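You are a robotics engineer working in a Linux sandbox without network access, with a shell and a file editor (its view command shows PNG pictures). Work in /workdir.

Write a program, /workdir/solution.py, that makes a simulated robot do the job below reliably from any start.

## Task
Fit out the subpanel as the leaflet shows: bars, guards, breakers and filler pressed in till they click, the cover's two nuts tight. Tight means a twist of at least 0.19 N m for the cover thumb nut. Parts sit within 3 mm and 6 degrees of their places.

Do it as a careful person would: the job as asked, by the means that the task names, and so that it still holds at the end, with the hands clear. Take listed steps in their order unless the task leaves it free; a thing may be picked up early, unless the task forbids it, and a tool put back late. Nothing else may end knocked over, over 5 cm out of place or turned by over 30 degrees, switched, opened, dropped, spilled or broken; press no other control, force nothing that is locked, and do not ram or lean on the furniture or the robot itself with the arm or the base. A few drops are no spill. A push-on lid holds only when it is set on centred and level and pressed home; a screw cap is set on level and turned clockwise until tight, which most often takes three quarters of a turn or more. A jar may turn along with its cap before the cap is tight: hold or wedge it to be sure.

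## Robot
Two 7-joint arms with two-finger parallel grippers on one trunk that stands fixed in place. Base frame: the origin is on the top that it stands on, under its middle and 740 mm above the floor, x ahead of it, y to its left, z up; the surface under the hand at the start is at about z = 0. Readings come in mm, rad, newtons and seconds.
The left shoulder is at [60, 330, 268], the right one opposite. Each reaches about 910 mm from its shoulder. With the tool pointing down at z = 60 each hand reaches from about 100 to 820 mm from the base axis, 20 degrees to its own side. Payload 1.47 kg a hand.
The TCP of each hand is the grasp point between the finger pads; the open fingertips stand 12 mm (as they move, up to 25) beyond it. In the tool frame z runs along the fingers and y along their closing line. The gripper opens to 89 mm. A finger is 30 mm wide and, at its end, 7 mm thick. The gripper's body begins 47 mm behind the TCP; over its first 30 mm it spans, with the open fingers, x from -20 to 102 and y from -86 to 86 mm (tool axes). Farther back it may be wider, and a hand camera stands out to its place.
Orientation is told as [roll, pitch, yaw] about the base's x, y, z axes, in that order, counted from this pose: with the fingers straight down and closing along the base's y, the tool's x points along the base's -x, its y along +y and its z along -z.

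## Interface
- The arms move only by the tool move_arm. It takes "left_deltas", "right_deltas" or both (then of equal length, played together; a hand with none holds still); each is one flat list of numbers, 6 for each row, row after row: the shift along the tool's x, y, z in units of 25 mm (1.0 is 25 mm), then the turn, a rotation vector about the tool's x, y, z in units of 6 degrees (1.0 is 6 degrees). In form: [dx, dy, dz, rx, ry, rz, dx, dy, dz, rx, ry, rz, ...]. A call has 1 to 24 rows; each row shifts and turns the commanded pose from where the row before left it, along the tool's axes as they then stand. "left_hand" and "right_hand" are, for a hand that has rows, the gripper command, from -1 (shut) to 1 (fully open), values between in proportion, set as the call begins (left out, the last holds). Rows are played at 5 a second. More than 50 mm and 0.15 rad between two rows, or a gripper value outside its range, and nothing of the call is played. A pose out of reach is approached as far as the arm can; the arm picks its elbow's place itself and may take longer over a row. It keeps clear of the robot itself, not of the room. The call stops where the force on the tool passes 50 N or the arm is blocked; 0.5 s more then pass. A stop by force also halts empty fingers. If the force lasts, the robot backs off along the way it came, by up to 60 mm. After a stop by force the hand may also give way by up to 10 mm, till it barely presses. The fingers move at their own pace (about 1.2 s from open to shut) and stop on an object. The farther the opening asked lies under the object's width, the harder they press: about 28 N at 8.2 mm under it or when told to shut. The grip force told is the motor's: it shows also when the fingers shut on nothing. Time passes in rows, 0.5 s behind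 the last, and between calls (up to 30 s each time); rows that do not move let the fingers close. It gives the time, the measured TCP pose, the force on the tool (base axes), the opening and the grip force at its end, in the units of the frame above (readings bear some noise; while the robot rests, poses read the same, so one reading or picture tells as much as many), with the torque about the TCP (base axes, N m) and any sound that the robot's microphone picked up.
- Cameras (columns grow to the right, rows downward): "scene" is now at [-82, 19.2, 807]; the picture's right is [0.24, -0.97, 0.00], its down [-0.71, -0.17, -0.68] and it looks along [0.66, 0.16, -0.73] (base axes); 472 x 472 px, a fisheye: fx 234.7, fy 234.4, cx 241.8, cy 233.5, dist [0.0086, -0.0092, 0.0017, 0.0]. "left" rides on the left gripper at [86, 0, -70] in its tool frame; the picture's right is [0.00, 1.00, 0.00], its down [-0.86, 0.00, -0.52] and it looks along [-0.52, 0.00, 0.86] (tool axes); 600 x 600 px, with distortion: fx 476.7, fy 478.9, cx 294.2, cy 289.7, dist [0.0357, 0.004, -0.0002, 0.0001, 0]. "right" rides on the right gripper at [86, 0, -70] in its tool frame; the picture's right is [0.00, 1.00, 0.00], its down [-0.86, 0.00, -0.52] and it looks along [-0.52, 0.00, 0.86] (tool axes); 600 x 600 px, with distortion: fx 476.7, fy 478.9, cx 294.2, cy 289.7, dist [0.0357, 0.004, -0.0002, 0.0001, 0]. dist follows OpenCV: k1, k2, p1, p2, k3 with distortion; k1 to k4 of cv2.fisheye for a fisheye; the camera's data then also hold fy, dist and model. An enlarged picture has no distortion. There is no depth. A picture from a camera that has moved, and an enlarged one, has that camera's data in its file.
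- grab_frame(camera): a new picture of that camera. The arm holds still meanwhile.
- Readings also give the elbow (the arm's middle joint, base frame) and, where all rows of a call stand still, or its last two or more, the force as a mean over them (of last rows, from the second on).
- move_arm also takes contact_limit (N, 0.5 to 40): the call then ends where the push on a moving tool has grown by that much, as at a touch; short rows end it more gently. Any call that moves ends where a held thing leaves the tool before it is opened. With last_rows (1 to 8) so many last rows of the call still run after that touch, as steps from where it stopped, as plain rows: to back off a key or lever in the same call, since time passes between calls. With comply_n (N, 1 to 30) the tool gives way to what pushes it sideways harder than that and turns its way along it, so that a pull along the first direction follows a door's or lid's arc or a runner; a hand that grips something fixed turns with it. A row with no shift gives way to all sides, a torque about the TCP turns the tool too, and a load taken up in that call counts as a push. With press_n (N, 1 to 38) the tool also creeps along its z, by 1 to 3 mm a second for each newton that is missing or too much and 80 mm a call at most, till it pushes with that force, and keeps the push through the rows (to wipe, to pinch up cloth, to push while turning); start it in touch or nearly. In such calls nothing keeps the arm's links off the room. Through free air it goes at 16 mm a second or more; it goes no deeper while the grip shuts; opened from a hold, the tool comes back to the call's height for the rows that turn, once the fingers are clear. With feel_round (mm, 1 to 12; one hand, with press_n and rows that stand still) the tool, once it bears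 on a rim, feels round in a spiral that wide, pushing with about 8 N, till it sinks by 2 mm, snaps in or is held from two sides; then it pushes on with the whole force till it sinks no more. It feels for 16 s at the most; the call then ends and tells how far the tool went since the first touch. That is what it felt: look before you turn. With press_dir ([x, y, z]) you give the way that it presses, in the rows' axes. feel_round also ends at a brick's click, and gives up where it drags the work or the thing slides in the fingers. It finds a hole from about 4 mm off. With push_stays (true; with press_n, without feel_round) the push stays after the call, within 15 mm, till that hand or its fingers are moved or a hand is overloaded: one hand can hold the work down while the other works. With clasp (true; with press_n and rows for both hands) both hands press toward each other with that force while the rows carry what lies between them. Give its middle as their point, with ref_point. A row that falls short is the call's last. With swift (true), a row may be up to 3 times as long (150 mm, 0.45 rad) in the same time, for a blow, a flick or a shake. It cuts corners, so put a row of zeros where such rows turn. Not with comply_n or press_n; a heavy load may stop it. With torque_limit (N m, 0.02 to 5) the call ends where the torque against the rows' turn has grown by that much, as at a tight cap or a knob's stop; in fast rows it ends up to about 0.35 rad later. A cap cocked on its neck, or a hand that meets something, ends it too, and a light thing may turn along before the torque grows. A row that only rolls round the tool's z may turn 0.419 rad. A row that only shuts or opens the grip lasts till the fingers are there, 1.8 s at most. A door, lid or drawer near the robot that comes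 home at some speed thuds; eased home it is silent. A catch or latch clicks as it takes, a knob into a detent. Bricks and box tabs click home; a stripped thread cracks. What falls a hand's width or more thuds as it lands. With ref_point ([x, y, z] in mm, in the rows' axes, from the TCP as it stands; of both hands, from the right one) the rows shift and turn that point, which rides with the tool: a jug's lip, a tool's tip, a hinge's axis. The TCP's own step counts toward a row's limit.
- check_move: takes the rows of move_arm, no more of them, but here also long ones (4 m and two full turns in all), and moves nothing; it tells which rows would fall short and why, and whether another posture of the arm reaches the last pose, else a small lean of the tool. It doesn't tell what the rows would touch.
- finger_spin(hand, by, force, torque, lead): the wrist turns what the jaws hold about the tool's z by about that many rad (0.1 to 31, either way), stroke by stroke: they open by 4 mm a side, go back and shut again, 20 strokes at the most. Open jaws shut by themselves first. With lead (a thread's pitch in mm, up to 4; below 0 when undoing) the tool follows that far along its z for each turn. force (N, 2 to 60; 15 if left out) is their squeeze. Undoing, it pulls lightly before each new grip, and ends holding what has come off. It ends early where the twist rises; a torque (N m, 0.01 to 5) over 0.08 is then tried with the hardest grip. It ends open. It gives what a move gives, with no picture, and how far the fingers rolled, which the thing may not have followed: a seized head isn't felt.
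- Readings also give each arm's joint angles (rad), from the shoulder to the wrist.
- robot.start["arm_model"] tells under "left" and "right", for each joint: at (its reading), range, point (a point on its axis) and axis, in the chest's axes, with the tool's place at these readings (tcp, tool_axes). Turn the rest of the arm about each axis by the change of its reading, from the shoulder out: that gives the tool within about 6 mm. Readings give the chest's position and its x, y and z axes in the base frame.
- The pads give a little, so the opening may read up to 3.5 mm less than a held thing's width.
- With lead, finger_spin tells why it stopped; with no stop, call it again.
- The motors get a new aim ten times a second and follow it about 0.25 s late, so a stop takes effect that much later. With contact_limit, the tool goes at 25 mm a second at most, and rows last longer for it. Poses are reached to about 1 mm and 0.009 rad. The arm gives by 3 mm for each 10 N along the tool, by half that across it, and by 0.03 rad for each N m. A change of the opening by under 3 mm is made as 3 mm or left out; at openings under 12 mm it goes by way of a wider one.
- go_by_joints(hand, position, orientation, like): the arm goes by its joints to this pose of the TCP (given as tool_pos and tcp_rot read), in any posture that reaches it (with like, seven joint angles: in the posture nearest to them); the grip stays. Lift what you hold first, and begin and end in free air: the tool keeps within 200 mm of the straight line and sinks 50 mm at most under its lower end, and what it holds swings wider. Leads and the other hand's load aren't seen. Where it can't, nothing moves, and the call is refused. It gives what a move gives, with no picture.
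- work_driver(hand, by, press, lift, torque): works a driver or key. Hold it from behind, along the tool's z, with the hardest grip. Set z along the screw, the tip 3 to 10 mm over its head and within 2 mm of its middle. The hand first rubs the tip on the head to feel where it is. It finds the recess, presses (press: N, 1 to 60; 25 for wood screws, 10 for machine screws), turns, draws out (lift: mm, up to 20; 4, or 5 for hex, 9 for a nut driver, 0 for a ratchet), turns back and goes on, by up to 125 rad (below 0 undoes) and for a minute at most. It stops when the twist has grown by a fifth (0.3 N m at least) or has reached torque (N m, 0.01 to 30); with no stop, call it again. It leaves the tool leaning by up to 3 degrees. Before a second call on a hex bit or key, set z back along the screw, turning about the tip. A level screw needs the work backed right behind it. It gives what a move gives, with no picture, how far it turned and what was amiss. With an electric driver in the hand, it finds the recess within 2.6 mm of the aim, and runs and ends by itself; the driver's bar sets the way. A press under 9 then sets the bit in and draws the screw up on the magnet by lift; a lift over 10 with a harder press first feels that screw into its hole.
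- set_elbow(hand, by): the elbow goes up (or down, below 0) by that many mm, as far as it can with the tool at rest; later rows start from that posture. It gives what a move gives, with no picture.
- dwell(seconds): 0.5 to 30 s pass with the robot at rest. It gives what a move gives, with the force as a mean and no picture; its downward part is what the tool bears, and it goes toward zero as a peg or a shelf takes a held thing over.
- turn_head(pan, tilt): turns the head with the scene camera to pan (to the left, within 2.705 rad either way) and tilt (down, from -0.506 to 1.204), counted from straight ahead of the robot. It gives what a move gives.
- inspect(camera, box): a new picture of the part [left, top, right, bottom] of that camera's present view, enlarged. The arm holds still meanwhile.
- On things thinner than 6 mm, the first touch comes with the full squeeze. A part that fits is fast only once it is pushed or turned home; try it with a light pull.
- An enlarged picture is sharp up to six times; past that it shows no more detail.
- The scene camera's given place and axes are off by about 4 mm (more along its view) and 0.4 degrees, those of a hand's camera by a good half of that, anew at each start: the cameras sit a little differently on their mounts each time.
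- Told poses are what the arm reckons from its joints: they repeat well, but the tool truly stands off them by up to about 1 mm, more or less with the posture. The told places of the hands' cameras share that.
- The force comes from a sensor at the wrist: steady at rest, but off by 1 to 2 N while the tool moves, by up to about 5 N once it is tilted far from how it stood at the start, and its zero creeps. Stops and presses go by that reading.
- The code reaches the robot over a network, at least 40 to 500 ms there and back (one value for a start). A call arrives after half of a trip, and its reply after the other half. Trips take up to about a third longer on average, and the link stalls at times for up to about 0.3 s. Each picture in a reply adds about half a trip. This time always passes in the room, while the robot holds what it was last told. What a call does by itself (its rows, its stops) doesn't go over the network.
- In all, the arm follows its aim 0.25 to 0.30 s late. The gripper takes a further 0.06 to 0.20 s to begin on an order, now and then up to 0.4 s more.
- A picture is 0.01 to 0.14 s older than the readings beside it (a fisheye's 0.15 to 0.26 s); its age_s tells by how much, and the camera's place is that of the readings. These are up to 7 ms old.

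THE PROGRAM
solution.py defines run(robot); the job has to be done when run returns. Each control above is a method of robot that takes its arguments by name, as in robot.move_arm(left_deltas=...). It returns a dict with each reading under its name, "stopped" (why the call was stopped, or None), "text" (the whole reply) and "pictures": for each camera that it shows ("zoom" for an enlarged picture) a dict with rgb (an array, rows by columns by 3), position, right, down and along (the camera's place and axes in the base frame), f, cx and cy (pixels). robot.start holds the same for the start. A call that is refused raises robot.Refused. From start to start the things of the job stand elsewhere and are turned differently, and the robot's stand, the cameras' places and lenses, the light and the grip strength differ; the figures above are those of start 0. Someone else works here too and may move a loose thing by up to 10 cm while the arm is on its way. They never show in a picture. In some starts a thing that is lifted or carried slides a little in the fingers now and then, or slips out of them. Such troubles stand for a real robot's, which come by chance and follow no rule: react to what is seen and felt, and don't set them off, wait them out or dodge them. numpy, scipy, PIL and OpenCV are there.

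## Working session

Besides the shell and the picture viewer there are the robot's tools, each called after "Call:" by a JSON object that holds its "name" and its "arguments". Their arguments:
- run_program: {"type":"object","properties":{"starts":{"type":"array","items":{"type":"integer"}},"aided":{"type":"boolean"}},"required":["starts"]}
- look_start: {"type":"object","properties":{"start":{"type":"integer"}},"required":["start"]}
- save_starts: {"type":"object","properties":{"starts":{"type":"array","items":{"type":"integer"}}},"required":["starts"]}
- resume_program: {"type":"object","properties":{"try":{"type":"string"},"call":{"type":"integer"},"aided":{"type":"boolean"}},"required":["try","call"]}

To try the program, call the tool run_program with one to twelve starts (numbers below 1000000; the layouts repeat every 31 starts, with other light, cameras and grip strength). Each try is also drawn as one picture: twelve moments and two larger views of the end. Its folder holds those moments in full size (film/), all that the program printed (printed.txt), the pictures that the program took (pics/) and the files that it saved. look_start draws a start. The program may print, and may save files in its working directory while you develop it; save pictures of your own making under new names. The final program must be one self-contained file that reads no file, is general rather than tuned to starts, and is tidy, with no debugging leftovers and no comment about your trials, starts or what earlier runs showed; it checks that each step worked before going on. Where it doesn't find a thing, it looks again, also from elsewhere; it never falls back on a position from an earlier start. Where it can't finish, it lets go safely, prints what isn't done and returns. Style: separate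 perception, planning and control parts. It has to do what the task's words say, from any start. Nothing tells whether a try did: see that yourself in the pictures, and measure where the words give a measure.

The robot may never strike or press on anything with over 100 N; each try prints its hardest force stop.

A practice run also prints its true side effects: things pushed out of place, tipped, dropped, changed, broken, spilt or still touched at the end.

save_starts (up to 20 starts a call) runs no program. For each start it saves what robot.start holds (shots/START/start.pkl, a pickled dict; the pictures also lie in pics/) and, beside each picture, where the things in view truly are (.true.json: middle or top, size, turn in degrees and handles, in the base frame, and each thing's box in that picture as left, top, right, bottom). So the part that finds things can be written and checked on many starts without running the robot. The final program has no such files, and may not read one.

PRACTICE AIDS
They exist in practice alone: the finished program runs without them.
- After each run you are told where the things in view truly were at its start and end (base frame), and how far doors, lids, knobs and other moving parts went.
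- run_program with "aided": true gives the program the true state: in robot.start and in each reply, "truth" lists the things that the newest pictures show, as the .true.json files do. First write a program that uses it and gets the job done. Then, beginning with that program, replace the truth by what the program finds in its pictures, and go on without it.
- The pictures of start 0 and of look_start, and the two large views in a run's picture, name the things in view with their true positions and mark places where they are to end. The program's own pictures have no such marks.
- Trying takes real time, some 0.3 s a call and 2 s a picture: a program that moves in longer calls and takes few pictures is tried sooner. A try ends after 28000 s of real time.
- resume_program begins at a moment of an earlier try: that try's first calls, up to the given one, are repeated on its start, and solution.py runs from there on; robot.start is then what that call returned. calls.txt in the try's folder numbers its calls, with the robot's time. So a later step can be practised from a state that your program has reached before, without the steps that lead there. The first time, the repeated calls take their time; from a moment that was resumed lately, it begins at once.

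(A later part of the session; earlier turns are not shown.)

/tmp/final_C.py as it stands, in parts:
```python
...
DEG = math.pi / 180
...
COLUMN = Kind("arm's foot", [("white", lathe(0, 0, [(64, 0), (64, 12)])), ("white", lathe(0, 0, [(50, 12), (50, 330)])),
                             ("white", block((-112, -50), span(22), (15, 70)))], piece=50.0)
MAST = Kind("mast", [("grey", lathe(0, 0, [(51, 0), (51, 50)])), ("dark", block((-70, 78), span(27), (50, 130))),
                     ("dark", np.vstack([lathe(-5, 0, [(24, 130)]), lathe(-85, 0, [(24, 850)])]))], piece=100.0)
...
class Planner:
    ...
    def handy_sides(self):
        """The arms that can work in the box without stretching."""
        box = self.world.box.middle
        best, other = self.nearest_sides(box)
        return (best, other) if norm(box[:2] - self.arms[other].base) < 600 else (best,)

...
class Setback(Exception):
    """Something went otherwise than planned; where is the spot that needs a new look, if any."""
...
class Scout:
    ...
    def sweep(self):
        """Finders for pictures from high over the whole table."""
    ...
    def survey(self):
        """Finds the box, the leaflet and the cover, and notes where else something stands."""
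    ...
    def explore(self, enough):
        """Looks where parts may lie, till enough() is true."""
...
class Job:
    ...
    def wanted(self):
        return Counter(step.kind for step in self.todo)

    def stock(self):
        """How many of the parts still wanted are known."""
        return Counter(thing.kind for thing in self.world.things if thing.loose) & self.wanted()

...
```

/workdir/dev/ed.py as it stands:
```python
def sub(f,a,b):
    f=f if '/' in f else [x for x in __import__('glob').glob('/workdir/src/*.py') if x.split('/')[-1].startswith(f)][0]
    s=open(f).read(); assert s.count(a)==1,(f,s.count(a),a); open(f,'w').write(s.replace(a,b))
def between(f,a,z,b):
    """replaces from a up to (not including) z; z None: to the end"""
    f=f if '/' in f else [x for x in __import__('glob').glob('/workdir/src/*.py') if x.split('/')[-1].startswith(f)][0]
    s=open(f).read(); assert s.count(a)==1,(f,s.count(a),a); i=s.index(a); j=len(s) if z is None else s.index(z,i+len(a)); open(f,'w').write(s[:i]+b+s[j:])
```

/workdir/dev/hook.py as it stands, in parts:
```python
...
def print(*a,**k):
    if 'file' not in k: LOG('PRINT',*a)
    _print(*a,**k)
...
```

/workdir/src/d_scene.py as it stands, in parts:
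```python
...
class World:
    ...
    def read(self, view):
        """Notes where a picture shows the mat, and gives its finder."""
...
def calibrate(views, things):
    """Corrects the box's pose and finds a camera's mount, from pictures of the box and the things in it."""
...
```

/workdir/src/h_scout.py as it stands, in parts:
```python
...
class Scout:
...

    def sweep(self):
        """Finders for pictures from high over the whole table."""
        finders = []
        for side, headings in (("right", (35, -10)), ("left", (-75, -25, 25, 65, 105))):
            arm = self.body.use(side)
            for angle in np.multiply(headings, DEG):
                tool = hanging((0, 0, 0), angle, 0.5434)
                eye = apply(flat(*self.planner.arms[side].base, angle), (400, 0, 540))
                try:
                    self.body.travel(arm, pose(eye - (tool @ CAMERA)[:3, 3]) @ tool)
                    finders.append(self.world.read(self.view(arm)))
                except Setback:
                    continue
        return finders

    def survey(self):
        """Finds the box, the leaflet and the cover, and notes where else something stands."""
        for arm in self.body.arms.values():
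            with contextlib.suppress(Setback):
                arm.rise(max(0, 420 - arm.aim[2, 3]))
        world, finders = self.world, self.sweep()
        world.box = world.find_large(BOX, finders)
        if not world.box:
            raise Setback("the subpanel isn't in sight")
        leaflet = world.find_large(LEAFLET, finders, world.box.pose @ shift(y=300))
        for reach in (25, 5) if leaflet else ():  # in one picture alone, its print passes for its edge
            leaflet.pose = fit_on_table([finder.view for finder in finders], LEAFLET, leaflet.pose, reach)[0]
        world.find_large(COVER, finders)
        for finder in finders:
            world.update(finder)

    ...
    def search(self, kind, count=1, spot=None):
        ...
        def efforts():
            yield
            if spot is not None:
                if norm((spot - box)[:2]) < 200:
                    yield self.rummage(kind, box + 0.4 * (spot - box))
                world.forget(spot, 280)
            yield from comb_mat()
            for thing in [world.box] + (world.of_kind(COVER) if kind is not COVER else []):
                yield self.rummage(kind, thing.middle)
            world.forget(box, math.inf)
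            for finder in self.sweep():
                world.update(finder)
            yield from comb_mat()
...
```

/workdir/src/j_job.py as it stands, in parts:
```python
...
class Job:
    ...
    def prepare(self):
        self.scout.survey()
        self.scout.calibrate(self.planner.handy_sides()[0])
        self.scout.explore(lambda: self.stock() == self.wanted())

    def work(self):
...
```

```bash
cd /workdir; export OMP_NUM_THREADS=1 OPENBLAS_NUM_THREADS=1; python3 - <<'E'
exec(open('dev/ed.py').read())
sub('h_sc','''    def sweep(self):
        """Finders for pictures from high over the whole table."""''','''    def sweep(self, swerve=0):
        """Finders for pictures from high over the whole table; a swerve of some degrees takes them from elsewhere."""''')
sub('h_sc','for angle in np.multiply(headings, DEG):','for angle in np.add(headings, swerve) * DEG:')
sub('h_sc','''    def survey(self):''','''    def survey(self, swerve):''')
sub('h_sc','''        world, finders = self.world, self.sweep()
''','''        world, finders = self.world, self.sweep(swerve)
        world.things[:] = [thing for thing in world.things if thing.kind in (COLUMN, MAST)]
''')
sub('h_sc','''            for finder in self.sweep():
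''','''            for finder in self.sweep(15):
''')
sub('j_job','''        self.scout.survey()
        self.scout.calibrate(self.planner.handy_sides()[0])
        self.scout.explore(lambda: self.stock() == self.wanted())
''','''        """Finds the box, if need be from other places too, and then the parts."""
        for swerve in (0, 20, -20):
            try:
                self.scout.survey(swerve)
                self.scout.calibrate(self.planner.handy_sides()[0])
                break
            except Setback as setback:
                print(f"Looking again: {setback}")
        else:
            raise Setback("the subpanel can't be made out")
        self.scout.explore(lambda: self.stock() == self.wanted())
''')
sub('h_sc','self.sweep(15)','self.sweep(0)')
sub('h_sc','self.sweep(0)','self.sweep()')
E
cat dev/lg.sh; for s in 108 109 110 111 112 118 94 97 102 103 114; do echo "== $s"; grep -E "PRINT|REPLAN|FINISH|RUMMAGE|REFUSED|MISS|off seat|SHORT" runs/042_start$s/log.txt | grep -v "SHORT" | cut -c1-150; done
```

```text
#!/bin/bash
sed 's/stopped in row \([0-9]*\) (left hand): the force on the tool changed.*/TOUCH/; s/move_arm l //; s/  */ /g; s/left_hand/h/; s/contact_limit/cl/; s/array//g; s/ M \[[^]]*\]//; s/hardest press of base, trunk or arm so far/press/; s/(left hand)//; s/; the command.*//' runs/$1/log.txt
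== 108
[104 222s 888]   REFUSED go_by_joints it found no way there; nothing moved {'position': array([129.04, 811.57, 298.74]), 'like': array([-0.73, -0.28, 
[105 222s 889]   REFUSED go_by_joints it found no way there; nothing moved {'position': array([200.08, 852.6 , 334.62]), 'like': array([-0.74, -0.19, 
[107 224s 893]   REFUSED go_by_joints it found no way there; nothing moved {'position': array([200.08, 852.6 , 334.62]), 'like': array([-0.74, -0.19, 
[225 392s 1485]   MISS [0.6  0.51 3.91] F [-1.2 -0.2  7.5] 
[277 461s 1715] PRINT main breaker in bay 1: the part has moved
[294 505s 1918]  RUMMAGE main breaker merit 1.21 [460.11 707.44  25.  ] up [ 1.  0. -0.] []
[306 552s 2086]   REFUSED go_by_joints it found no way there; nothing moved {'position': array([417.87, 709.87, 138.35]), 'like': array([-1.74,  0.3 ,
[559 967s 3776]   MISS [ 0.13 -0.15  2.18] F [-0.1  4.5  0.6] 
[564 978s 3811]   MISS [-0.05 -0.73  2.24] F [-0.3 -0.5  0.7] 
[568 982s 3826]   MISS [-0.2 -1.1  2.2] F [-0.4 -0.7 -0.8] 
[581 1002s 3890]   REFUSED go_by_joints it found no way there; nothing moved {'position': array([328.33, 725.05, 119.56]), 'like': array([-1.37,  0.45
[630 1080s 4205]   REFUSED go_by_joints it found no way there; nothing moved {'position': array([551.25, 445.21, 370.7 ]), 'like': array([ 0.54, -0.33
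[631 1080s 4206]   REFUSED go_by_joints it found no way there; nothing moved {'position': array([605.49, 388.69, 432.02]), 'like': array([ 0.55, -0.28
[632 1080s 4207]   REFUSED go_by_joints it found no way there; nothing moved {'position': array([633.33, 333.7 , 471.22]), 'like': array([ 0.56, -0.25
[634 1083s 4217]   MISS [-0.13  0.8  -2.22] F [-1.7 -1.2 -4.7] 
[647 1103s 4310]  off seat cover 1.4 sup 0.73
[676 1285s 4918]  off seat nut 0.6 sup 0.65
[704 1470s 5561]  off seat nut 0.2 sup 0.69
== 109
[187 422s 1476]   MISS [ 1.87 -1.33 -0.16] F [0.  0.1 0.7] 
[267 546s 1870]   MISS [ 0.59 -0.69  3.72] F [-2.3  2.   8.5] 
[296 584s 2044]   MISS [ 0.61 -0.8   4.08] F [-1.6  1.8  8.6] 
[345 710s 2588]  RUMMAGE main breaker merit 1.36 [397.78 377.71  25.  ] up [ 1.  0. -0.] []
[436 895s 3318]   MISS [ 0.78 -0.14  4.35] F [-3.3 -2.5  6.3] 
[441 901s 3341]   MISS [-0.4  2.1  1.5] F [-1.2  0.5  0. ] 
[570 1108s 4125]   MISS [57.86 21.77  8.25] F [-0.5 -0.2  0.7] clock: 1108.1 | left_tool_pos: [501.1, 430.1, 207.4] | left_tcp_rot: [0.002, 0.002, -2.
[571 1109s 4128] PRINT red breaker in bay 5: the part slipped out of the fingers
[585 1144s 4310]  RUMMAGE red breaker merit 1.42 [601.01 465.96  12.  ] up [-1. -0. -0.] []
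[668 1308s 4823]   REFUSED go_by_joints it found no way there; nothing moved {'position': array([616.85, 409.01, 270.65]), 'like': array([-0.02, -0.05
[670 1309s 4829]   REFUSED go_by_joints it found no way there; nothing moved {'position': array([616.85, 409.01, 270.65]), 'like': array([-0.02, -0.05
[671 1309s 4829]   REFUSED go_by_joints it found no way there; nothing moved {'position': array([578.68, 417.  , 269.8 ]), 'like': array([ 0.15, -0.19
[732 1401s 5154]  off seat cover 1.8 sup 0.76
[779 1614s 5865]  off seat nut 1.0 sup 0.65
[805 1793s 6493]  off seat nut 0.7 sup 0.66
[827 1825s 6595]   MISS [ 0.73 -0.82  3.78] F [-2.5  0.3  6.7] 
== 110
[101 269s 963]   REFUSED go_by_joints it found no way there; nothing moved {'position': array([551.55, 195.62, 149.28]), 'like': array([-0.23,  0.58, 
[229 474s 1576]   REFUSED go_by_joints it found no way there; nothing moved {'position': array([ 408.83, -193.4 ,  270.54]), 'like': array([ 1.25,  0.
[230 474s 1577]   REFUSED go_by_joints it found no way there; nothing moved {'position': array([ 426.78, -156.6 ,  285.43]), 'like': array([ 1.31,  0.
[285 546s 1842]   MISS [ 0.26 -0.27  4.02] F [-1.6  3.   6.3] 
[292 555s 1871]   MISS [ 0.53 -0.57  2.19] F [-0.6  0.9  2.6] 
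[315 596s 2043]   MISS [ 0.31 -1.62  1.16] F [ 0.7  0.1 -2.6] 
[339 636s 2190]   MISS [ 0.32 -0.21  4.14] F [-1.4  2.7  5.6] 
[410 784s 2750]   MISS [0.16 0.15 4.37] F [-0.2  0.5  5.8] 
[458 861s 3040]   MISS [-0.04 -1.14  4.25] F [-1.2  2.5  7.4] 
[476 890s 3147]   REFUSED go_by_joints it found no way there; nothing moved {'position': array([588.71, 317.56, 122.24]), 'like': array([-0.36,  0.85,
[505 940s 3342]   MISS [ 0.52 -0.89  4.32] F [-2.3  3.4  7.7] 
[525 969s 3436]   REFUSED go_by_joints it found no way there; nothing moved {'position': array([554.96, 256.33, 250.42]), 'like': array([ 0.91, -0.17,
[528 972s 3450]   REFUSED go_by_joints it found no way there; nothing moved {'position': array([522.27,  94.03, 157.52]), 'like': array([ 0.72,  0.05,
[529 972s 3451]   REFUSED go_by_joints it found no way there; nothing moved {'position': array([546.93,  99.  , 196.85]), 'like': array([ 0.76, -0.  ,
[531 973s 3456]   REFUSED go_by_joints it found no way there; nothing moved {'position': array([546.93,  99.  , 196.85]), 'like': array([ 0.76, -0.  ,
[648 1171s 4167]  off seat cover 1.3 sup 0.79
[674 1214s 4311]   MISS [0.58 0.05 2.69] F [ 0.1 -0.5  0.7] 
[675 1215s 4312]   MISS [ 0.96 -0.    2.79] F [ 0.  -0.6  0.8] 
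[676 1216s 4314]   MISS [-0.07  0.44  2.59] F [-0.1 -0.7  0.9] 
[681 1373s 4835]  off seat nut 0.8 sup 0.71
[711 1558s 5451]  off seat nut 1.9 sup 0.68
== 111
[277 559s 1968] PRINT main breaker in bay 1: the part has moved
[294 601s 2193]  RUMMAGE main breaker merit 1.34 [227.85 312.83  25.  ] up [ 1. -0. -0.] []
[357 742s 2758]   MISS [ 0.31 -0.7   4.11] F [-1.4  0.1  5.5] 
[427 864s 3249]   REFUSED go_by_joints it found no way there; nothing moved {'position': array([600.  , 430.1 , 119.56]), 'like': array([-0.53,  0.79,
[458 920s 3458]   MISS [ 0.07 -1.42  4.02] F [-0.8 -0.3  6.4] 
[635 1225s 4578]  off seat cover 1.3 sup 0.80
[663 1416s 5275]  off seat nut 0.3 sup 0.65
[692 1603s 5887]  off seat nut 0.4 sup 0.64
[733 1666s 6081]   MISS [ 0.08 -0.87  4.93] F [-0.5  0.3  5.9] 
== 112
[104 266s 988]  REPLAN ground bar
[113 309s 1131]  REPLAN ground bar
[229 506s 1727] PRINT left guard: the part has moved
[234 519s 1757]   MISS [-1.7 -1.4 -0.1] F [ 0.2 -0.3 -0.5] 
[252 570s 1934]  RUMMAGE guard merit 1.30 [184.73 -64.48   9.5 ] up [ 0. -0.  1.] []
[271 623s 2136]   MISS [-0.34  0.    3.86] F [-1.5  1.7  6.1] 
[298 662s 2287]   REFUSED go_by_joints it found no way there; nothing moved {'position': array([ 501.72, -160.72,  286.11]), 'like': array([ 1.05,  0.
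[299 662s 2288]   REFUSED go_by_joints it found no way there; nothing moved {'position': array([529.41, -98.83, 300.59]), 'like': array([ 1.07,  0.12,
[301 664s 2294]   REFUSED go_by_joints it found no way there; nothing moved {'position': array([529.41, -98.83, 300.59]), 'like': array([ 1.07,  0.12,
[319 687s 2419]   MISS [ 0.06 -0.49  3.97] F [-1.7  2.7  5. ] 
[372 783s 2795]   MISS [-0.09 -0.27  4.1 ] F [-1.7  2.1  5.6] 
[424 875s 3151]   MISS [-0.3  -1.02  4.03] F [-0.6  2.1  5.2] 
[470 954s 3442]   MISS [-0.26 -0.65  3.89] F [-1.7  1.9  6.7] 
[517 1036s 3727]   MISS [-0.26 -1.26  4.38] F [-1.5  2.1  5. ] 
[603 1201s 4304]   MISS [ 0.2   0.52 -2.37] F [ 0.5 -0.4 -0.4] 
[605 1203s 4312]   MISS [-0.43 -0.12 -2.36] F [ 0.1 -0.6 -0.4] 
[606 1205s 4317]   MISS [-0.13 -0.02 -2.26] F [ 0.3 -0.8 -0.1] 
[641 1273s 4536]   MISS [-0.42 -1.22  4.56] F [-1.1  1.6  4.4] 
[672 1324s 4706]  off seat cover 1.8 sup 0.72
[704 1516s 5311]  off seat nut 1.1 sup 0.62
[736 1704s 5907]  off seat nut 1.4 sup 0.69
[762 1744s 6035]   MISS [0.59 0.01 4.75] F [-1.5  2.6  5.7] 
== 118
[124 310s 1168]   MISS [ 1.32 -1.54  0.2 ] F [-0.8 -1.2  0.4] 
[127 313s 1179]   MISS [ 1.02 -1.74 -0.6 ] F [-0.8 -1.3  0. ] 
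[137 329s 1228]   REFUSED go_by_joints it found no way there; nothing moved {'position': array([581.94, 391.32, 305.61]), 'like': array([-0.9 , -0.16,
[138 329s 1230]   REFUSED go_by_joints it found no way there; nothing moved {'position': array([621.38, 461.55, 342.32]), 'like': array([-0.87, -0.08,
[140 331s 1234]   REFUSED go_by_joints it found no way there; nothing moved {'position': array([621.38, 461.55, 342.32]), 'like': array([-0.87, -0.08,
[170 387s 1413]   REFUSED go_by_joints it found no way there; nothing moved {'position': array([460.66, 704.54, 143.09]), 'like': array([-1.17,  1.05,
[188 417s 1513]  REPLAN neutral bar
[197 436s 1567]  REPLAN neutral bar
[206 450s 1607]  REPLAN neutral bar
[238 511s 1796]  REPLAN neutral bar
[251 540s 1886]   REFUSED go_by_joints it found no way there; nothing moved {'position': array([403.69, 728.37,  97.3 ]), 'like': array([-0.89,  0.7 ,
[335 672s 2472]   MISS [ 1.42 -1.97 -0.06] F [-0.4  0.1  1. ] 
[463 894s 3388]   REFUSED go_by_joints it found no way there; nothing moved {'position': array([504.  , 745.9 , 119.56]), 'like': array([-0.53,  0.46,
[528 1016s 3860]   REFUSED go_by_joints it found no way there; nothing moved {'position': array([515.29,  58.44, 122.24]), 'like': array([ 0.92,  0.88
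[683 1290s 4839]  off seat cover 1.1 sup 0.71
[731 1515s 5604]  off seat nut 0.6 sup 0.75
[760 1708s 6263]  off seat nut 0.6 sup 0.68
== 94
[110 262s 1014]   REFUSED go_by_joints it found no way there; nothing moved {'position': array([188.45, 861.3 , 324.53]), 'like': array([-0.57, -0.12,
[112 264s 1021]   REFUSED go_by_joints it found no way there; nothing moved {'position': array([188.45, 861.3 , 324.53]), 'like': array([-0.57, -0.12,
[113 264s 1022]   REFUSED go_by_joints it found no way there; nothing moved {'position': array([254.45, 885.77, 355.96]), 'like': array([-0.58, -0.05,
[115 268s 1032]   MISS [-1.25 -0.07 -2.26] F [ 0.4 -0.3 -2. ] 
[556 1023s 3740]  off seat cover 1.4 sup 0.69
[563 1032s 3766]   REFUSED go_by_joints it found no way there; nothing moved {'position': array([183.04, 296.29, 158.91]), 'like': array([ 1.1 , -0.73
[565 1034s 3770]   REFUSED go_by_joints it found no way there; nothing moved {'position': array([183.04, 296.29, 158.91]), 'like': array([ 1.1 , -0.73
[567 1035s 3774]   REFUSED go_by_joints it found no way there; nothing moved {'position': array([183.04, 296.29, 158.91]), 'like': array([ 1.1 , -0.73
[569 1036s 3777]   REFUSED go_by_joints it found no way there; nothing moved {'position': array([183.04, 296.29, 158.91]), 'like': array([ 1.1 , -0.73
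[571 1038s 3781]   REFUSED go_by_joints it found no way there; nothing moved {'position': array([183.04, 296.29, 158.91]), 'like': array([ 1.1 , -0.73
[571 1038s 3781] PRINT far nut: the robot refused a move: it found no way there; nothing moved
[581 1052s 3835]   MISS [ -0.09   0.57 -35.46] F [ 0.1  0.  -0.4] clock: 1052.0 | left_tool_pos: [182.8, 297.9, 123.4] | left_tcp_rot: [0.004, 0.0, 2.
[582 1052s 3840]   REFUSED go_by_joints it found no way there; nothing moved {'position': array([444.25, 259.11, 210.29]), 'like': array([ 0.8 , -0.54
[585 1057s 3861]   REFUSED go_by_joints it found no way there; nothing moved {'position': array([460.11, 170.92, 221.04]), 'like': array([ 0.53, -0.43
[586 1057s 3862]   REFUSED go_by_joints it found no way there; nothing moved {'position': array([470.75, 184.97, 234.21]), 'like': array([ 0.6 , -0.46
[605 1225s 4492]  off seat nut 0.6 sup 0.63
[633 1409s 5123]  off seat nut 1.5 sup 0.70
[650 1434s 5192] PRINT filler: the fingers didn't shut on the part
[669 1480s 5347]  RUMMAGE filler merit 1.49 [142.66 392.42   9.  ] up [-0. -0.  1.] []
== 97
[115 263s 998]   REFUSED go_by_joints it found no way there; nothing moved {'position': array([536.65, 586.62, 346.63]), 'like': array([ 0.16, -0.17, 
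[117 265s 1004]   REFUSED go_by_joints it found no way there; nothing moved {'position': array([536.65, 586.62, 346.63]), 'like': array([ 0.16, -0.17,
[118 265s 1005]   REFUSED go_by_joints it found no way there; nothing moved {'position': array([581.38, 601.83, 381.02]), 'like': array([ 0.06, -0.09,
[287 536s 1922]   REFUSED go_by_joints it found no way there; nothing moved {'position': array([384.  , 638.14, 124.66]), 'like': array([-1.08,  0.09,
[553 997s 3732]   REFUSED go_by_joints it found no way there; nothing moved {'position': array([481.94, 418.34, 267.75]), 'like': array([ 0.58, -0.46,
[554 997s 3734]   REFUSED go_by_joints it found no way there; nothing moved {'position': array([524.34, 362.05, 298.59]), 'like': array([ 0.6 , -0.45,
[569 1020s 3834]  off seat cover 1.6 sup 0.77
[596 1202s 4520]  off seat nut 1.1 sup 0.67
[622 1384s 5160]  off seat nut 1.5 sup 0.68
== 102
[125 296s 1091]   REFUSED go_by_joints it found no way there; nothing moved {'position': array([532.48, 312.24, 206.35]), 'like': array([ 0.87, -0.14,
[126 296s 1092]   REFUSED go_by_joints it found no way there; nothing moved {'position': array([573.16, 269.28, 231.09]), 'like': array([ 0.8 , -0.09,
[128 297s 1097]   REFUSED go_by_joints it found no way there; nothing moved {'position': array([573.16, 269.28, 231.09]), 'like': array([ 0.8 , -0.09,
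[164 360s 1291]   REFUSED go_by_joints it found no way there; nothing moved {'position': array([279.  , 812.36, 143.11]), 'like': array([-1.55,  1.1 ,
[363 667s 2409]   REFUSED go_by_joints it found no way there; nothing moved {'position': array([301.32, 790.68, 154.  ]), 'like': array([-0.58,  0.65,
[411 747s 2710] PRINT blue breaker in bay 6: the part slipped out of the fingers
[426 788s 2914]  RUMMAGE blue breaker merit 1.28 [153.44 820.35  12.  ] up [ 1. -0.  0.] []
[487 925s 3408]   MISS [-0.38  1.32 14.19] F [1.5 1.  0.7] clock: 924.9 | left_tool_pos: [382.8, 636.6, 92.6] | left_tcp_rot: [-0.023, 1.438, 2.068] |
[488 926s 3410] PRINT red breaker in bay 4: the part slipped out of the fingers
[504 968s 3600]  RUMMAGE red breaker merit 1.22 [430.73 588.95  12.  ] up [ 1. -0.  0.] []
[554 1079s 3962]   MISS [-1.4   1.64 -0.48] F [0.3 0.5 0.3] 
[606 1163s 4288]   MISS [1.53 0.12 1.79] F [ 0.1 -0.3  4. ] 
[680 1284s 4675]  off seat cover 1.8 sup 0.71
[687 1293s 4698]   REFUSED go_by_joints it found no way there; nothing moved {'position': array([179.21, 285.83, 158.91]), 'like': array([ 1.18, -0.74
[689 1295s 4702]   REFUSED go_by_joints it found no way there; nothing moved {'position': array([179.21, 285.83, 158.91]), 'like': array([ 1.18, -0.74
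[691 1296s 4706]   REFUSED go_by_joints it found no way there; nothing moved {'position': array([179.21, 285.83, 158.91]), 'like': array([ 1.18, -0.74
[693 1297s 4709]   REFUSED go_by_joints it found no way there; nothing moved {'position': array([179.21, 285.83, 158.91]), 'like': array([ 1.18, -0.74
[695 1298s 4711]   REFUSED go_by_joints it found no way there; nothing moved {'position': array([179.21, 285.83, 158.91]), 'like': array([ 1.18, -0.74
[695 1298s 4711] PRINT far nut: the robot refused a move: it found no way there; nothing moved
[747 1519s 5447]  off seat nut 0.9 sup 0.59
[754 1527s 5470]   REFUSED go_by_joints it found no way there; nothing moved {'position': array([179.21, 285.83, 158.91]), 'like': array([ 1.18, -0.74
[756 1529s 5474]   REFUSED go_by_joints it found no way there; nothing moved {'position': array([179.21, 285.83, 158.91]), 'like': array([ 1.18, -0.74
[758 1530s 5477]   REFUSED go_by_joints it found no way there; nothing moved {'position': array([179.21, 285.83, 158.91]), 'like': array([ 1.18, -0.74
[760 1532s 5480]   REFUSED go_by_joints it found no way there; nothing moved {'position': array([179.21, 285.83, 158.91]), 'like': array([ 1.18, -0.74
[762 1533s 5483]   REFUSED go_by_joints it found no way there; nothing moved {'position': array([179.21, 285.83, 158.91]), 'like': array([ 1.18, -0.74
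[762 1533s 5483] PRINT near nut: the robot refused a move: it found no way there; nothing moved
[768 1533s 5505] PRINT near nut: there is no way to take the part
[790 1597s 5683]   REFUSED go_by_joints it found no way there; nothing moved {'position': array([444.64, 378.23, 269.17]), 'like': array([-0.06, -0.76
[791 1597s 5685]   REFUSED go_by_joints it found no way there; nothing moved {'position': array([458.24, 369.84, 285.44]), 'like': array([ 0.08, -0.76
[809 1771s 6262]  off seat nut 0.3 sup 0.61
== 103
[46 129s 480]   MISS [ 1.21 -1.41 -0.82] F [ 0.1  0.  -0.1] 
[65 177s 680]   REFUSED go_by_joints it found no way there; nothing moved {'position': array([498.82, 697.81, 262.51]), 'like': array([-0.48, -0.03, -
[83 216s 816] PRINT ground bar: the part has moved
[100 264s 996]  RUMMAGE ground bar merit 1.29 [277.15 812.14   6.5 ] up [0. 1. 0.] []
[156 398s 1378]   REFUSED go_by_joints it found no way there; nothing moved {'position': array([517.77, 429.58, 204.23]), 'like': array([-1.04, -0.15,
[157 398s 1379]   REFUSED go_by_joints it found no way there; nothing moved {'position': array([539.91, 506.51, 228.18]), 'like': array([-1.03, -0.1 ,
[159 400s 1386]   REFUSED go_by_joints it found no way there; nothing moved {'position': array([539.91, 506.51, 228.18]), 'like': array([-1.03, -0.1 ,
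[161 404s 1398]   MISS [-0.01  0.69  2.02] F [ 0.2 -0.3  0.5] 
[364 768s 2773] PRINT blue breaker in bay 3: the part has moved
[380 810s 2969]  RUMMAGE blue breaker merit 1.32 [276.24 730.9   12.  ] up [ 1. -0. -0.] []
[391 856s 3116]   REFUSED go_by_joints it found no way there; nothing moved {'position': array([310.44, 768.71, 122.24]), 'like': array([-1.48,  0.49,
[485 1042s 3824]   REFUSED go_by_joints it found no way there; nothing moved {'position': array([319.13, 864.73, 220.26]), 'like': array([-0.92,  0.12
[487 1045s 3835]   REFUSED go_by_joints it found no way there; nothing moved {'position': array([319.13, 864.73, 220.26]), 'like': array([-0.92,  0.12
[663 1387s 5013]  off seat cover 0.9 sup 0.67
[690 1578s 5670]  off seat nut 1.6 sup 0.57
[720 1772s 6308]  off seat nut 2.4 sup 0.53
== 114
[41 105s 409]   MISS [-1.29 -2.29 -0.22] F [-0.7 -0.1 -0.7] 
[93 240s 939]   REFUSED go_by_joints it found no way there; nothing moved {'position': array([494.55,  98.7 , 189.28]), 'like': array([-0.02,  0.48,  
[302 534s 1928] PRINT right guard: the part doesn't go home
[322 587s 2141]  RUMMAGE guard merit 1.28 [445.08 191.87   9.5 ] up [0. 0. 1.] []
[360 656s 2428]   MISS [ 0.79 -0.36  3.93] F [-0.4  2.4  6.6] 
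[413 738s 2742]   MISS [0.43 0.11 4.09] F [-2.5  1.8  3.9] 
[419 745s 2772]   MISS [ 1.  -0.3  1.8] F [-0.1  0.1  0.2] 
[503 882s 3296]   MISS [-0.2  -0.18  4.34] F [-2.4  1.8  5.9] 
[573 1001s 3743]   MISS [ 0.02 -0.83  4.5 ] F [-2.   2.3  4.8] 
[673 1167s 4337]   MISS [-0.17  0.13  5.02] F [-1.   0.4  5.1] 
[682 1182s 4380]   MISS [-1.5 -1.4 -0.3] F [-0.4  0.   0.2] 
[703 1215s 4485]  off seat cover 1.5 sup 0.77
[712 1226s 4515]   REFUSED go_by_joints it found no way there; nothing moved {'position': array([ 169.21, -258.45,  108.91]), 'like': array([-0.26, -0
[714 1227s 4518]   REFUSED go_by_joints it found no way there; nothing moved {'position': array([ 169.21, -258.45,  108.91]), 'like': array([-0.26, -0
[716 1228s 4520]   REFUSED go_by_joints it found no way there; nothing moved {'position': array([ 169.21, -258.45,  108.91]), 'like': array([-0.26, -0
[718 1229s 4523]   REFUSED go_by_joints it found no way there; nothing moved {'position': array([ 169.21, -258.45,  108.91]), 'like': array([-0.26, -0
[719 1229s 4523]   REFUSED go_by_joints it found no way there; nothing moved {'position': array([ 177.63, -243.74,  107.62]), 'like': array([-0.26, -0
[719 1229s 4523] PRINT far nut: the robot refused a move: it found no way there; nothing moved
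[783 1476s 5292]  off seat nut 0.8 sup 0.73
[809 1659s 5896]  off seat nut 0.5 sup 0.68
[851 1730s 6103]   MISS [ 0.64 -0.22  4.78] F [-0.8  3.3  8.6] 
```

```bash
cd /workdir; dev/lg.sh 042_start102 | awk -F'[][ ]' '$2>=681 && $2<=795' | cut -c1-260 | grep -v "pregrasp\|box fit"
```

```text
[682 1284s 4679] MOVE nut left from [179.21 285.83 7. ] r0 final lean 0>0 w 24/38 to [387.71 245.16 70. ]
[684 1289s 4687] {'h': -0.15} p [286.2 365.9 154. ] F [ 0.2 0.8 -0.1] w 37.7 
[687 1293s 4698] REFUSED go_by_joints it found no way there; nothing moved {'position': ([179.21, 285.83, 158.91]), 'like': ([ 1.18, -0.74, -0.47, 2.81, 2.78, -1.04, -1.95])} [([ 0.72, -0.75, -0.33, 2.84, 1.97, -0.38, -0.98])]
[689 1295s 4702] REFUSED go_by_joints it found no way there; nothing moved {'position': ([179.21, 285.83, 158.91]), 'like': ([ 1.18, -0.74, -0.47, 2.81, 2.78, -1.04, -1.95])} [([ 0.97, -0.75, -0.41, 2.83, 2.37, -0.72, -1.46])]
[691 1296s 4706] REFUSED go_by_joints it found no way there; nothing moved {'position': ([179.21, 285.83, 158.91]), 'like': ([ 1.18, -0.74, -0.47, 2.81, 2.78, -1.04, -1.95])} [([ 1.09, -0.75, -0.44, 2.82, 2.57, -0.89, -1.69])]
[693 1297s 4709] REFUSED go_by_joints it found no way there; nothing moved {'position': ([179.21, 285.83, 158.91]), 'like': ([ 1.18, -0.74, -0.47, 2.81, 2.78, -1.04, -1.95])} [([ 1.15, -0.75, -0.45, 2.82, 2.67, -0.97, -1.8 ])]
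[695 1298s 4711] REFUSED go_by_joints it found no way there; nothing moved {'position': ([179.21, 285.83, 158.91]), 'like': ([ 1.18, -0.74, -0.47, 2.81, 2.78, -1.04, -1.95])} [([ 1.19, -0.76, -0.47, 2.82, 2.71, -1.01, -1.84])]
[695 1298s 4711] PRINT far nut: the robot refused a move: it found no way there; nothing moved
[695 1298s 4711] STEP far nut
[696 1298s 4715] check left hand would fall short: row 5, 6, 7 (row 5: the arm would meet the robot's body; short by 16.0 mm and 0.367 rad; no clear posture reaches the last pose from here; it does with the tool turned by [
[698 1298s 4719] check left hand would fall short: row 4, 5, 6 (row 4: the arm would meet the robot's body; short by 6.0 mm and 0.122 rad; no clear posture reaches the last pose from here; it does with the tool turned by [-
[700 1298s 4729] check left hand would fall short: row 4, 5, 6 (row 4: the arm would meet the robot's body; short by 7.0 mm and 0.157 rad; no clear posture reaches the last pose from here; it does with the tool turned by [-
[703 1298s 4748] MOVE nut left from [ 40.42 508.83 7. ] r0 rest 0 lean -30>-30 w 24/38 to [280. 572. 0.]
[708 1319s 4775] {'cl': 8} p [ 40.4 510.8 53.3] F [ 0.5 1.3 -0.1] w 37.7 
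[711 1322s 4784] {'cl': 8} p [ 39. 512.4 33.7] F [0.6 0.9 0.2] w 37.7 
[712 1324s 4789] {'h': -0.73} p [ 39.1 512.3 33.7] F [0.4 0.7 0.5] w 22.3 
[712 1324s 4790] CARRY nut low 87 len 260 direct 249 1
[716 1333s 4825] {'cl': 8} p [280.2 573.5 45.5] F [ 0.5 0.9 -0.4] w 22.0 
[717 1333s 4827] in hand nut [ 2.07 -0.21 1.57 0.07 1.77 -0.17] sup 0.69 seen 17 [0.13 0.26 1.01]
[718 1334s 4832] {'cl': 8} p [280.5 573. 41.1] F [ 0.3 1.1 -0.4] w 22.0 
[719 1336s 4838] {'cl': 3} p [280.4 573.4 36.3] F [0.3 1. 0. ] w 22.0 TOUCH
[719 1336s 4838] TOUCH True [-0.15 0.05 4.42] False
[720 1338s 4842] {'h': -0.15} p [280.4 573.4 36.2] F [ 0.4 1. -0.1] w 38.3 
[721 1339s 4845] STEP far nut
[723 1339s 4859] MOVE nut left from [280. 572. 7.] r0 final lean 0>0 w 24/38 to [387.71 245.16 70. ]
[727 1351s 4878] {'cl': 8} p [279.7 571.7 49.2] F [-0.2 0.8 -0.2] w 38.3 
[730 1354s 4887] {'cl': 8} p [280.2 570.2 29.7] F [-0.1 0.7 0.1] w 38.3 
[731 1355s 4891] {'h': -0.73} p [280.2 570.2 29.7] F [0.2 0.6 0.3] w 22.0 
[731 1355s 4892] CARRY nut low 130 len 359 direct 342 1
[735 1363s 4924] {'cl': 8} p [387.5 245.4 115.8] F [-0.2 0.7 -0.4] w 22.0 
[736 1363s 4926] in hand nut [ 0.17 -0.34 0.13 0.13 1.41 -0. ] sup 0.77 seen 16 [0.12 0.18 0.3 ]
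[740 1368s 4947] {'cl': 4} p [385.5 244.2 105.7] F [-0.3 0.9 0.5] w 22.0 TOUCH
[740 1368s 4947] TOUCH True [-0.97 -0.21 8.95] False
[741 1370s 4951] {'h': -0.28} p [386.9 244.1 105.4] F [-0.2 0.8 -0.2] w 31.6 
[743 1433s 5156] finger_spin l {'by': 31, 'force': 15, 'torque': 0.26, 'lead': 1.0} p [386.1 244.1 101. ] F [ 0. 0.9 -0.4] w 34.5 {'fingers rolled': 18.85, 'strokes': 7} 
[744 1493s 5358] finger_spin l {'by': 31, 'force': 15, 'torque': 0.26, 'lead': 1.0} p [385.9 244.5 97.5] F [-0.2 0.7 -0.3] w 34.5 {'fingers rolled': 15.708, 'strokes': 6} 
[745 1518s 5440] finger_spin l {'by': 31, 'force': 15, 'torque': 0.26, 'lead': 1.0} p [386. 244.3 95.7] F [-0.3 0.8 -0.1] w 34.5 {'fingers rolled': 3.019, 'strokes': 3} the twist at the wrist rose to the torque asked for
[747 1519s 5447] off seat nut 0.9 sup 0.59
[747 1519s 5447] STEP near nut
[749 1519s 5452] MOVE nut left from [179.21 285.83 7. ] r0 final lean 0>0 w 24/38 to [259.12 475.73 70. ]
[751 1523s 5459] {'h': -0.15} p [385.6 244.4 157.9] F [-0.2 0.6 -0.4] w 38.3 
[754 1527s 5470] REFUSED go_by_joints it found no way there; nothing moved {'position': ([179.21, 285.83, 158.91]), 'like': ([ 1.18, -0.74, -0.47, 2.81, 2.78, -1.04, -1.95])} [([ 1.02, -0.61, -0.48, 2.74, 1.61, -0.29, -1.95])]
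[756 1529s 5474] REFUSED go_by_joints it found no way there; nothing moved {'position': ([179.21, 285.83, 158.91]), 'like': ([ 1.18, -0.74, -0.47, 2.81, 2.78, -1.04, -1.95])} [([ 1.11, -0.68, -0.48, 2.78, 2.19, -0.67, -1.95])]
[758 1530s 5477] REFUSED go_by_joints it found no way there; nothing moved {'position': ([179.21, 285.83, 158.91]), 'like': ([ 1.18, -0.74, -0.47, 2.81, 2.78, -1.04, -1.95])} [([ 1.16, -0.71, -0.47, 2.8 , 2.48, -0.86, -1.93])]
[760 1532s 5480] REFUSED go_by_joints it found no way there; nothing moved {'position': ([179.21, 285.83, 158.91]), 'like': ([ 1.18, -0.74, -0.47, 2.81, 2.78, -1.04, -1.95])} [([ 1.19, -0.74, -0.48, 2.81, 2.62, -0.96, -1.93])]
[762 1533s 5483] REFUSED go_by_joints it found no way there; nothing moved {'position': ([179.21, 285.83, 158.91]), 'like': ([ 1.18, -0.74, -0.47, 2.81, 2.78, -1.04, -1.95])} [([ 1.21, -0.75, -0.48, 2.81, 2.69, -1. , -1.92])]
[762 1533s 5483] PRINT near nut: the robot refused a move: it found no way there; nothing moved
[762 1533s 5483] STEP near nut
[763 1533s 5487] check left hand would fall short: row 4, 5, 6 (row 4: the arm would meet the robot's body; short by 11.0 mm and 0.244 rad; no clear posture reaches the last pose from here; it does with the tool turned by [
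[765 1533s 5491] check left hand would fall short: row 4, 5, 6 (row 4: the arm would meet the robot's body; short by 6.0 mm and 0.122 rad; no clear posture reaches the last pose from here; it does with the tool turned by [-
[767 1533s 5501] check left hand would fall short: row 4, 5, 6 (row 4: the arm would meet the robot's body; short by 7.0 mm and 0.157 rad; no clear posture reaches the last pose from here; it does with the tool turned by [-
[768 1533s 5505] PRINT near nut: there is no way to take the part
[769 1546s 5525] {'h': 1.0} p [202.9 287.5 157.2] F [-0.1 0.7 -0.1] w 88.4 
[773 1553s 5552] identify -0.23 neutral bar rest 1 [-15.93 198.05]
[774 1553s 5569] identify -0.23 neutral bar rest 1 [-25.03 250.52]
[775 1553s 5586] identify -0.26 neutral bar rest 1 [ 8.02 163.58]
[776 1553s 5602] identify 0.71 nut rest 0 [179.11 285.53]
[776 1553s 5602] reviewed [179.21 285.83 7. ] [('nut', 0, ([179.27, 285.73, 7. ]))] []
[776 1553s 5602] STEP near nut
[778 1553s 5610] MOVE nut left from [179.27 285.73 7. ] r0 final lean 0>0 w 24/38 to [259.12 475.73 70. ]
[779 1575s 5617] {'h': -0.15} p [212.2 267.6 236.1] F [-0.7 0.2 -0.1] w 38.3 
[783 1586s 5641] {'cl': 8} p [179.2 285.8 49.3] F [-0.2 1.1 -0.4] w 38.3 
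[786 1588s 5650] {'cl': 8} p [176.1 287. 30.4] F [-0.2 1. -0.4] w 38.3 
[787 1590s 5655] {'h': -0.73} p [176.1 287.1 30.3] F [-0.4 1.2 -0.4] w 23.5 
[787 1590s 5656] CARRY nut low 268 len 615 direct 207 3
[790 1597s 5683] REFUSED go_by_joints it found no way there; nothing moved {'position': ([444.64, 378.23, 269.17]), 'like': ([-0.06, -0.76, -0.15, 2.86, 0.86, 0.38, -2.11])} [([ 0.51, -0.76, -0.28, 2.85, 1.69, -0.26, -1.99])]
[791 1597s 5685] REFUSED go_by_joints it found no way there; nothing moved {'position': ([458.24, 369.84, 285.44]), 'like': ([ 0.08, -0.76, -0.18, 2.85, 1.07, 0.22, -2.08])} [([ 0.51, -0.76, -0.28, 2.85, 1.69, -0.26, -1.99])]
```

```bash
cd /workdir; dev/lg.sh 042_start114 | awk -F'[][ ]' '$2>=245 && $2<=345' | cut -c1-200 | grep -v "pregrasp\|box fit"; echo; dev/lg.sh 042_start118 | awk -F'[][ ]' '$2>=160 && $2<=290' | cut -c1-200 | grep -E "MOVE|REPLAN|pregrasp|in hand|STEP|snap"
```

```text
[247 471s 1658] {'cl': 8} p [446.2 192.7 54.2] F [0.1 0.1 0.3] w 36.0 
[250 474s 1666] {'cl': 8} p [445. 192.7 31.8] F [-0.3 0.1 0.8] w 36.0 
[251 475s 1670] {'h': -0.78} p [445.1 192.7 31.9] F [-0.1 0.4 0.7] w 21.9 
[251 475s 1671] CARRY guard low 105 len 434 direct 411 1
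[255 481s 1699] {'cl': 8} p [ 395.6 -216.4 90.9] F [-0.1 0. 0.2] w 21.9 
[256 481s 1701] in hand guard [ 0.1 -0.27 0.01 -0.16 -0.09 0.11] sup 0.84 seen 26 [0.1 0.16 0.29]
[260 486s 1720] {'cl': 10} p [ 395.1 -216.1 81.3] F [-0.3 0.2 0.1] w 21.9 TOUCH
[260 486s 1720] TOUCH True [-0.01 0.01 14.43] False
[262 488s 1728] {'cl': 8} p [ 396.1 -216.1 92.2] F [ 0. -0.3 0.1] w 21.9 
[263 488s 1729] in hand guard [ 0.03 -0.04 -0.05 -0.02 0.02 0.12] sup 0.83 seen 27 [0.1 0.15 0.29]
[267 493s 1748] {'cl': 10} p [ 394.9 -216.6 82.2] F [-0.4 1.2 0.8] w 21.9 TOUCH
[267 493s 1748] TOUCH True [-0.29 -0.46 15.67] False
[269 495s 1756] {'cl': 8} p [ 394.8 -216.6 91. ] F [ 0.2 -0.5 0.3] w 21.9 
[270 495s 1757] in hand guard [ 0. -0.06 -0.04 0.01 0.04 -0.12] sup 0.84 seen 29 [0.1 0.13 0.29]
[274 501s 1777] {'cl': 10} p [ 395.9 -216.6 82.1] F [-0.7 0.4 0.4] w 21.9 TOUCH
[274 501s 1777] TOUCH True [-0.65 -0.4 15.4 ] False
[276 503s 1787] {'cl': 8} p [ 396.1 -216.4 91.8] F [-0.3 0. -0.2] w 21.9 
[277 503s 1789] in hand guard [ 0.04 0.04 -0.03 -0.04 0.06 0.05] sup 0.82 seen 30 [0.1 0.13 0.29]
[279 506s 1804] {'cl': 10} p [ 394.5 -216.1 81.3] F [ 0. -0.1 0.4] w 21.9 TOUCH
[279 506s 1804] TOUCH True [ 0.44 0.01 14.67] False
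[281 509s 1815] {'cl': 8} p [ 395.7 -216.4 91.5] F [ 0. 0.1 -0.1] w 21.9 
[282 509s 1816] in hand guard [ 0.01 -0.03 -0.04 0.02 -0.05 -0.06] sup 0.84 seen 29 [0.1 0.13 0.29]
[286 514s 1838] {'cl': 10} p [ 395.8 -215.2 81.1] F [-0.2 -0.1 0.1] w 21.9 TOUCH
[286 514s 1838] TOUCH True [ 0.62 -0.13 14.45] False
[288 516s 1849] {'cl': 8} p [ 395.4 -216.2 91.4] F [-0.4 0. 0. ] w 21.9 
[289 516s 1851] in hand guard [ 0.03 0.03 -0.03 -0.07 0.01 0.08] sup 0.82 seen 30 [0.1 0.13 0.29]
[291 519s 1865] {'cl': 10} p [ 395. -217.5 82.9] F [-0.7 1.2 1.1] w 21.9 TOUCH
[291 519s 1865] TOUCH True [-0.19 0.19 16.01] False
[293 521s 1872] {'h': -0.78} p [ 395.1 -217.7 92.1] F [ 0.1 -0.1 -0.4] w 21.9 
[293 521s 1873] CARRY guard low 106 len 435 direct 413 1
[297 529s 1908] {'cl': 8} p [444.8 192.3 41.9] F [-0.3 0.2 0.2] w 21.9 
[298 529s 1910] in hand guard [ 0.02 -0.01 -0.03 0.02 -0.02 -0.05] sup 0.86 seen 29 [0.1 0.13 0.29]
[299 530s 1914] {'cl': 8} p [444.6 192.5 36.4] F [-0.4 -0.3 0.3] w 21.9 
[300 532s 1921] {'cl': 3} p [444.8 192.3 31.9] F [-0.4 -0.2 0.6] w 21.9 TOUCH
[300 532s 1921] TOUCH True [0.04 0.15 4.65] False
[301 533s 1924] {'h': -0.19} p [444.7 192.3 31.8] F [-0.3 -0.4 0.1] w 35.7 
[302 534s 1928] PRINT right guard: the part doesn't go home
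[308 549s 1973] reviewed [ 395.57 -216.06 39. ] [('red breaker', 1, ([ 465.63, -148.58, 12. ]))] []
[311 559s 2010] {'h': 1.0} p [ 59.9 829.6 380.3] F [-0.5 -0.2 0.1] w 88.5 
[322 587s 2141] VET moved 1.0 rest 0 > 0
[322 587s 2141] RUMMAGE guard merit 1.28 [445.08 191.87 9.5 ] up [0. 0. 1.] []
[322 587s 2142] STEP right guard
[324 587s 2206] MOVE guard left from [445.08 191.87 9.5 ] r0 final lean -0>0 w 22/36 to [ 395.57 -216.06 39. ]
[325 613s 2213] {'h': -0.19} p [444.5 150.5 230.2] F [-0.2 -0.3 0.3] w 36.0 
[328 620s 2234] {'cl': 8} p [444.9 191.5 54.1] F [-0.5 -0.3 0.7] w 36.0 
[331 623s 2244] {'cl': 8} p [444.3 191.5 31.5] F [-0.3 0.3 0.5] w 36.0 
[332 624s 2249] {'h': -0.78} p [444.3 191.5 31.5] F [-0.5 0.4 0.5] w 21.9 
[332 624s 2251] CARRY guard low 106 len 431 direct 410 1
[336 631s 2285] {'cl': 8} p [ 395.7 -216.1 90.8] F [-0.4 -0.1 0.4] w 21.9 
[337 631s 2287] in hand guard [ 0.25 -0.25 0.09 -0.02 0.17 -0.03] sup 0.81 seen 26 [0.1 0.17 0.29]
[341 636s 2309] {'cl': 10} p [ 395.2 -216.5 81.5] F [-0.8 0.5 0. ] w 21.9 TOUCH
[341 636s 2309] TOUCH True [ 0.1 -0.23 14.79] False
[343 638s 2320] {'cl': 8} p [ 395.1 -216.4 91.7] F [-0.3 0.2 0.5] w 21.9 
[344 638s 2323] in hand guard [ 0.04 -0.07 -0.09 -0.13 -0.04 0.08] sup 0.81 seen 30 [0.1 0.13 0.29]

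[165 379s 1390] pregrasp neutral bar 6 merit 0.87 moved [0.38 1.82 1.19] 2.2
[165 379s 1390] pregrasp neutral bar 20 merit 0.87 moved [0.38 1.83 1.21] 2.2
[165 379s 1390] pregrasp neutral bar 3 merit 0.71 moved [-0.02 0.41 0.42] 0.6
[165 379s 1390] pregrasp neutral bar 3 merit 0.71 moved [0. 0.01 0.14] 0.1
[165 379s 1390] pregrasp neutral bar 3 merit 0.63 moved [-0.93 0.14 0.25] 1.0
[175 397s 1449] in hand neutral bar [-0.55 -0.32 -0.63 0.13 -0.1 -0.37] sup 0.77 seen 65 [0.1 0.08 0.27]
[179 404s 1469] STEP neutral bar
[181 404s 1481] MOVE neutral bar left from [472. 684. 50.] r2 rest 2 lean 52>52 w 13/27 to [476.23 676.68 50. ]
[188 417s 1513] pregrasp neutral bar 6 merit 0.51 moved [-0.95 -0.06 0.11] 1.0
[188 417s 1513] pregrasp neutral bar 20 merit 0.51 moved [-0.98 -0.07 0.15] 1.0
[188 417s 1513] pregrasp neutral bar 3 merit 0.38 moved [ 0.13 -0.79 -0. ] 0.8
[188 417s 1513] pregrasp neutral bar 3 merit 0.42 moved [-1.41 -1.23 -0.1 ] 1.9
[188 417s 1513] pregrasp neutral bar 3 merit 0.60 moved [0.6 0.33 0.31] 0.8
[188 417s 1513] REPLAN neutral bar
[188 417s 1513] STEP neutral bar
[190 417s 1536] MOVE neutral bar left from [471.66 684.27 50. ] r2 rest 2 lean 60>60 w 16/30 to [431.32 807.77 50. ]
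[197 436s 1566] pregrasp neutral bar 6 merit 0.50 moved [0.69 1.63 0.01] 1.8
[197 436s 1566] pregrasp neutral bar 20 merit 0.50 moved [0.7 1.64 0.02] 1.8
[197 436s 1567] pregrasp neutral bar 3 merit 0.34 moved [-0.46 -0.15 0.11] 0.5
[197 436s 1567] pregrasp neutral bar 3 merit 0.35 moved [-0.36 -0.01 0.02] 0.4
[197 436s 1567] pregrasp neutral bar 3 merit 0.56 moved [-0.76 -0.42 0.13] 0.9
[197 436s 1567] REPLAN neutral bar
[197 436s 1567] STEP neutral bar
[199 436s 1581] MOVE neutral bar left from [471.59 685.48 50. ] r2 rest 2 lean 52>52 w 13/27 to [493.98 758.02 50. ]
[206 450s 1607] pregrasp neutral bar 6 merit 0.50 moved [-0.68 -1.56 0.01] 1.8
[206 450s 1607] pregrasp neutral bar 20 merit 0.10 moved [-6.99 8.61 -0.01] 11.2
[206 450s 1607] pregrasp neutral bar 3 merit 0.38 moved [1.83 0.01 0.1 ] 1.9
[206 450s 1607] pregrasp neutral bar 3 merit 0.43 moved [-1.34 -1.04 -0.18] 1.7
[206 450s 1607] pregrasp neutral bar 3 merit 0.65 moved [0.62 0.36 0.23] 0.8
[206 450s 1607] REPLAN neutral bar
[206 450s 1607] STEP neutral bar
[208 450s 1631] MOVE neutral bar left from [471.56 684.24 50. ] r2 rest 2 lean 60>60 w 16/30 to [431.32 807.77 50. ]
[215 468s 1661] pregrasp neutral bar 6 merit 0.52 moved [0.71 1.34 0.06] 1.6
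[215 468s 1661] pregrasp neutral bar 20 merit 0.52 moved [0.7 1.35 0.06] 1.6
[215 468s 1661] pregrasp neutral bar 3 merit 0.36 moved [-0.36 -0.2 0.15] 0.5
[215 468s 1661] pregrasp neutral bar 3 merit 0.34 moved [-0.38 -0.09 -0. ] 0.4
[215 468s 1661] pregrasp neutral bar 3 merit 0.54 moved [-0.74 -0.41 0.12] 0.9
[225 491s 1733] in hand neutral bar [ 0.16 -0.39 0.22 -0.41 0.12 -0.37] sup 0.76 seen 43 [0.1 0.11 0.28]
[229 498s 1754] STEP neutral bar
[231 498s 1758] MOVE neutral bar left from [424. 812. 50.] r2 final lean 90>0 w 13/27 to [396.44 421.04 37. ]
[238 511s 1795] pregrasp neutral bar 6 merit 0.35 moved [-0.95 2.83 -0.09] 3.1
[238 511s 1795] pregrasp neutral bar 20 merit 0.35 moved [-0.99 2.88 -0.02] 3.1
[238 511s 1795] pregrasp neutral bar 3 merit 0.26 moved [-0.07 -0.3 0.11] 0.4
[238 511s 1796] pregrasp neutral bar 3 merit 0.24 moved [ 0.16 -0.11 0.05] 0.2
[238 511s 1796] pregrasp neutral bar 3 merit 0.63 moved [ 0.67 -0.41 0.1 ] 0.8
[238 511s 1796] REPLAN neutral bar
[238 511s 1796] STEP neutral bar
[240 511s 1817] MOVE neutral bar left from [423.69 814.37 50. ] r2 rest 2 lean 60>60 w 13/27 to [432.16 809.81 50. ]
[246 529s 1848] pregrasp neutral bar 6 merit 0.76 moved [ 2.9 -2.23 0.22] 3.7
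[246 529s 1848] pregrasp neutral bar 20 merit 0.76 moved [ 2.91 -2.24 0.26] 3.7
[246 529s 1849] pregrasp neutral bar 3 merit 0.69 moved [-0.54 0.95 0.03] 1.1
[246 529s 1849] pregrasp neutral bar 3 merit 0.58 moved [-0.1 -0.59 -0.12] 0.7
[246 529s 1849] pregrasp neutral bar 3 merit 0.65 moved [-0.92 0.55 0.1 ] 1.1
[257 554s 1947] in hand neutral bar [ 0.55 -0.37 0.34 -0.35 -0.28 -0.42] sup 0.69 seen 58 [0.08 0.11 0.28]
[261 561s 1981] STEP neutral bar
[263 561s 1987] MOVE neutral bar left from [424. 812. 50.] r2 final lean 90>0 w 13/27 to [396.44 421.04 37. ]
[268 568s 2013] pregrasp neutral bar 6 merit 0.66 moved [-0.7 0.62 -0.39] 1.1
[268 568s 2013] pregrasp neutral bar 20 merit 0.66 moved [-0.76 0.65 -0.33] 1.1
[268 568s 2013] pregrasp neutral bar 3 merit 0.56 moved [0.15 0.08 0.02] 0.2
[268 568s 2014] pregrasp neutral bar 3 merit 0.55 moved [ 0.21 -0.09 -0.06] 0.3
[268 568s 2014] pregrasp neutral bar 3 merit 0.59 moved [ 0.66 -0.19 0.09] 0.7
[277 586s 2090] in hand neutral bar [ 0.28 -0.39 0.26 -0.14 0.11 -0.39] sup 0.76 seen 82 [0.1 0.07 0.28]
```

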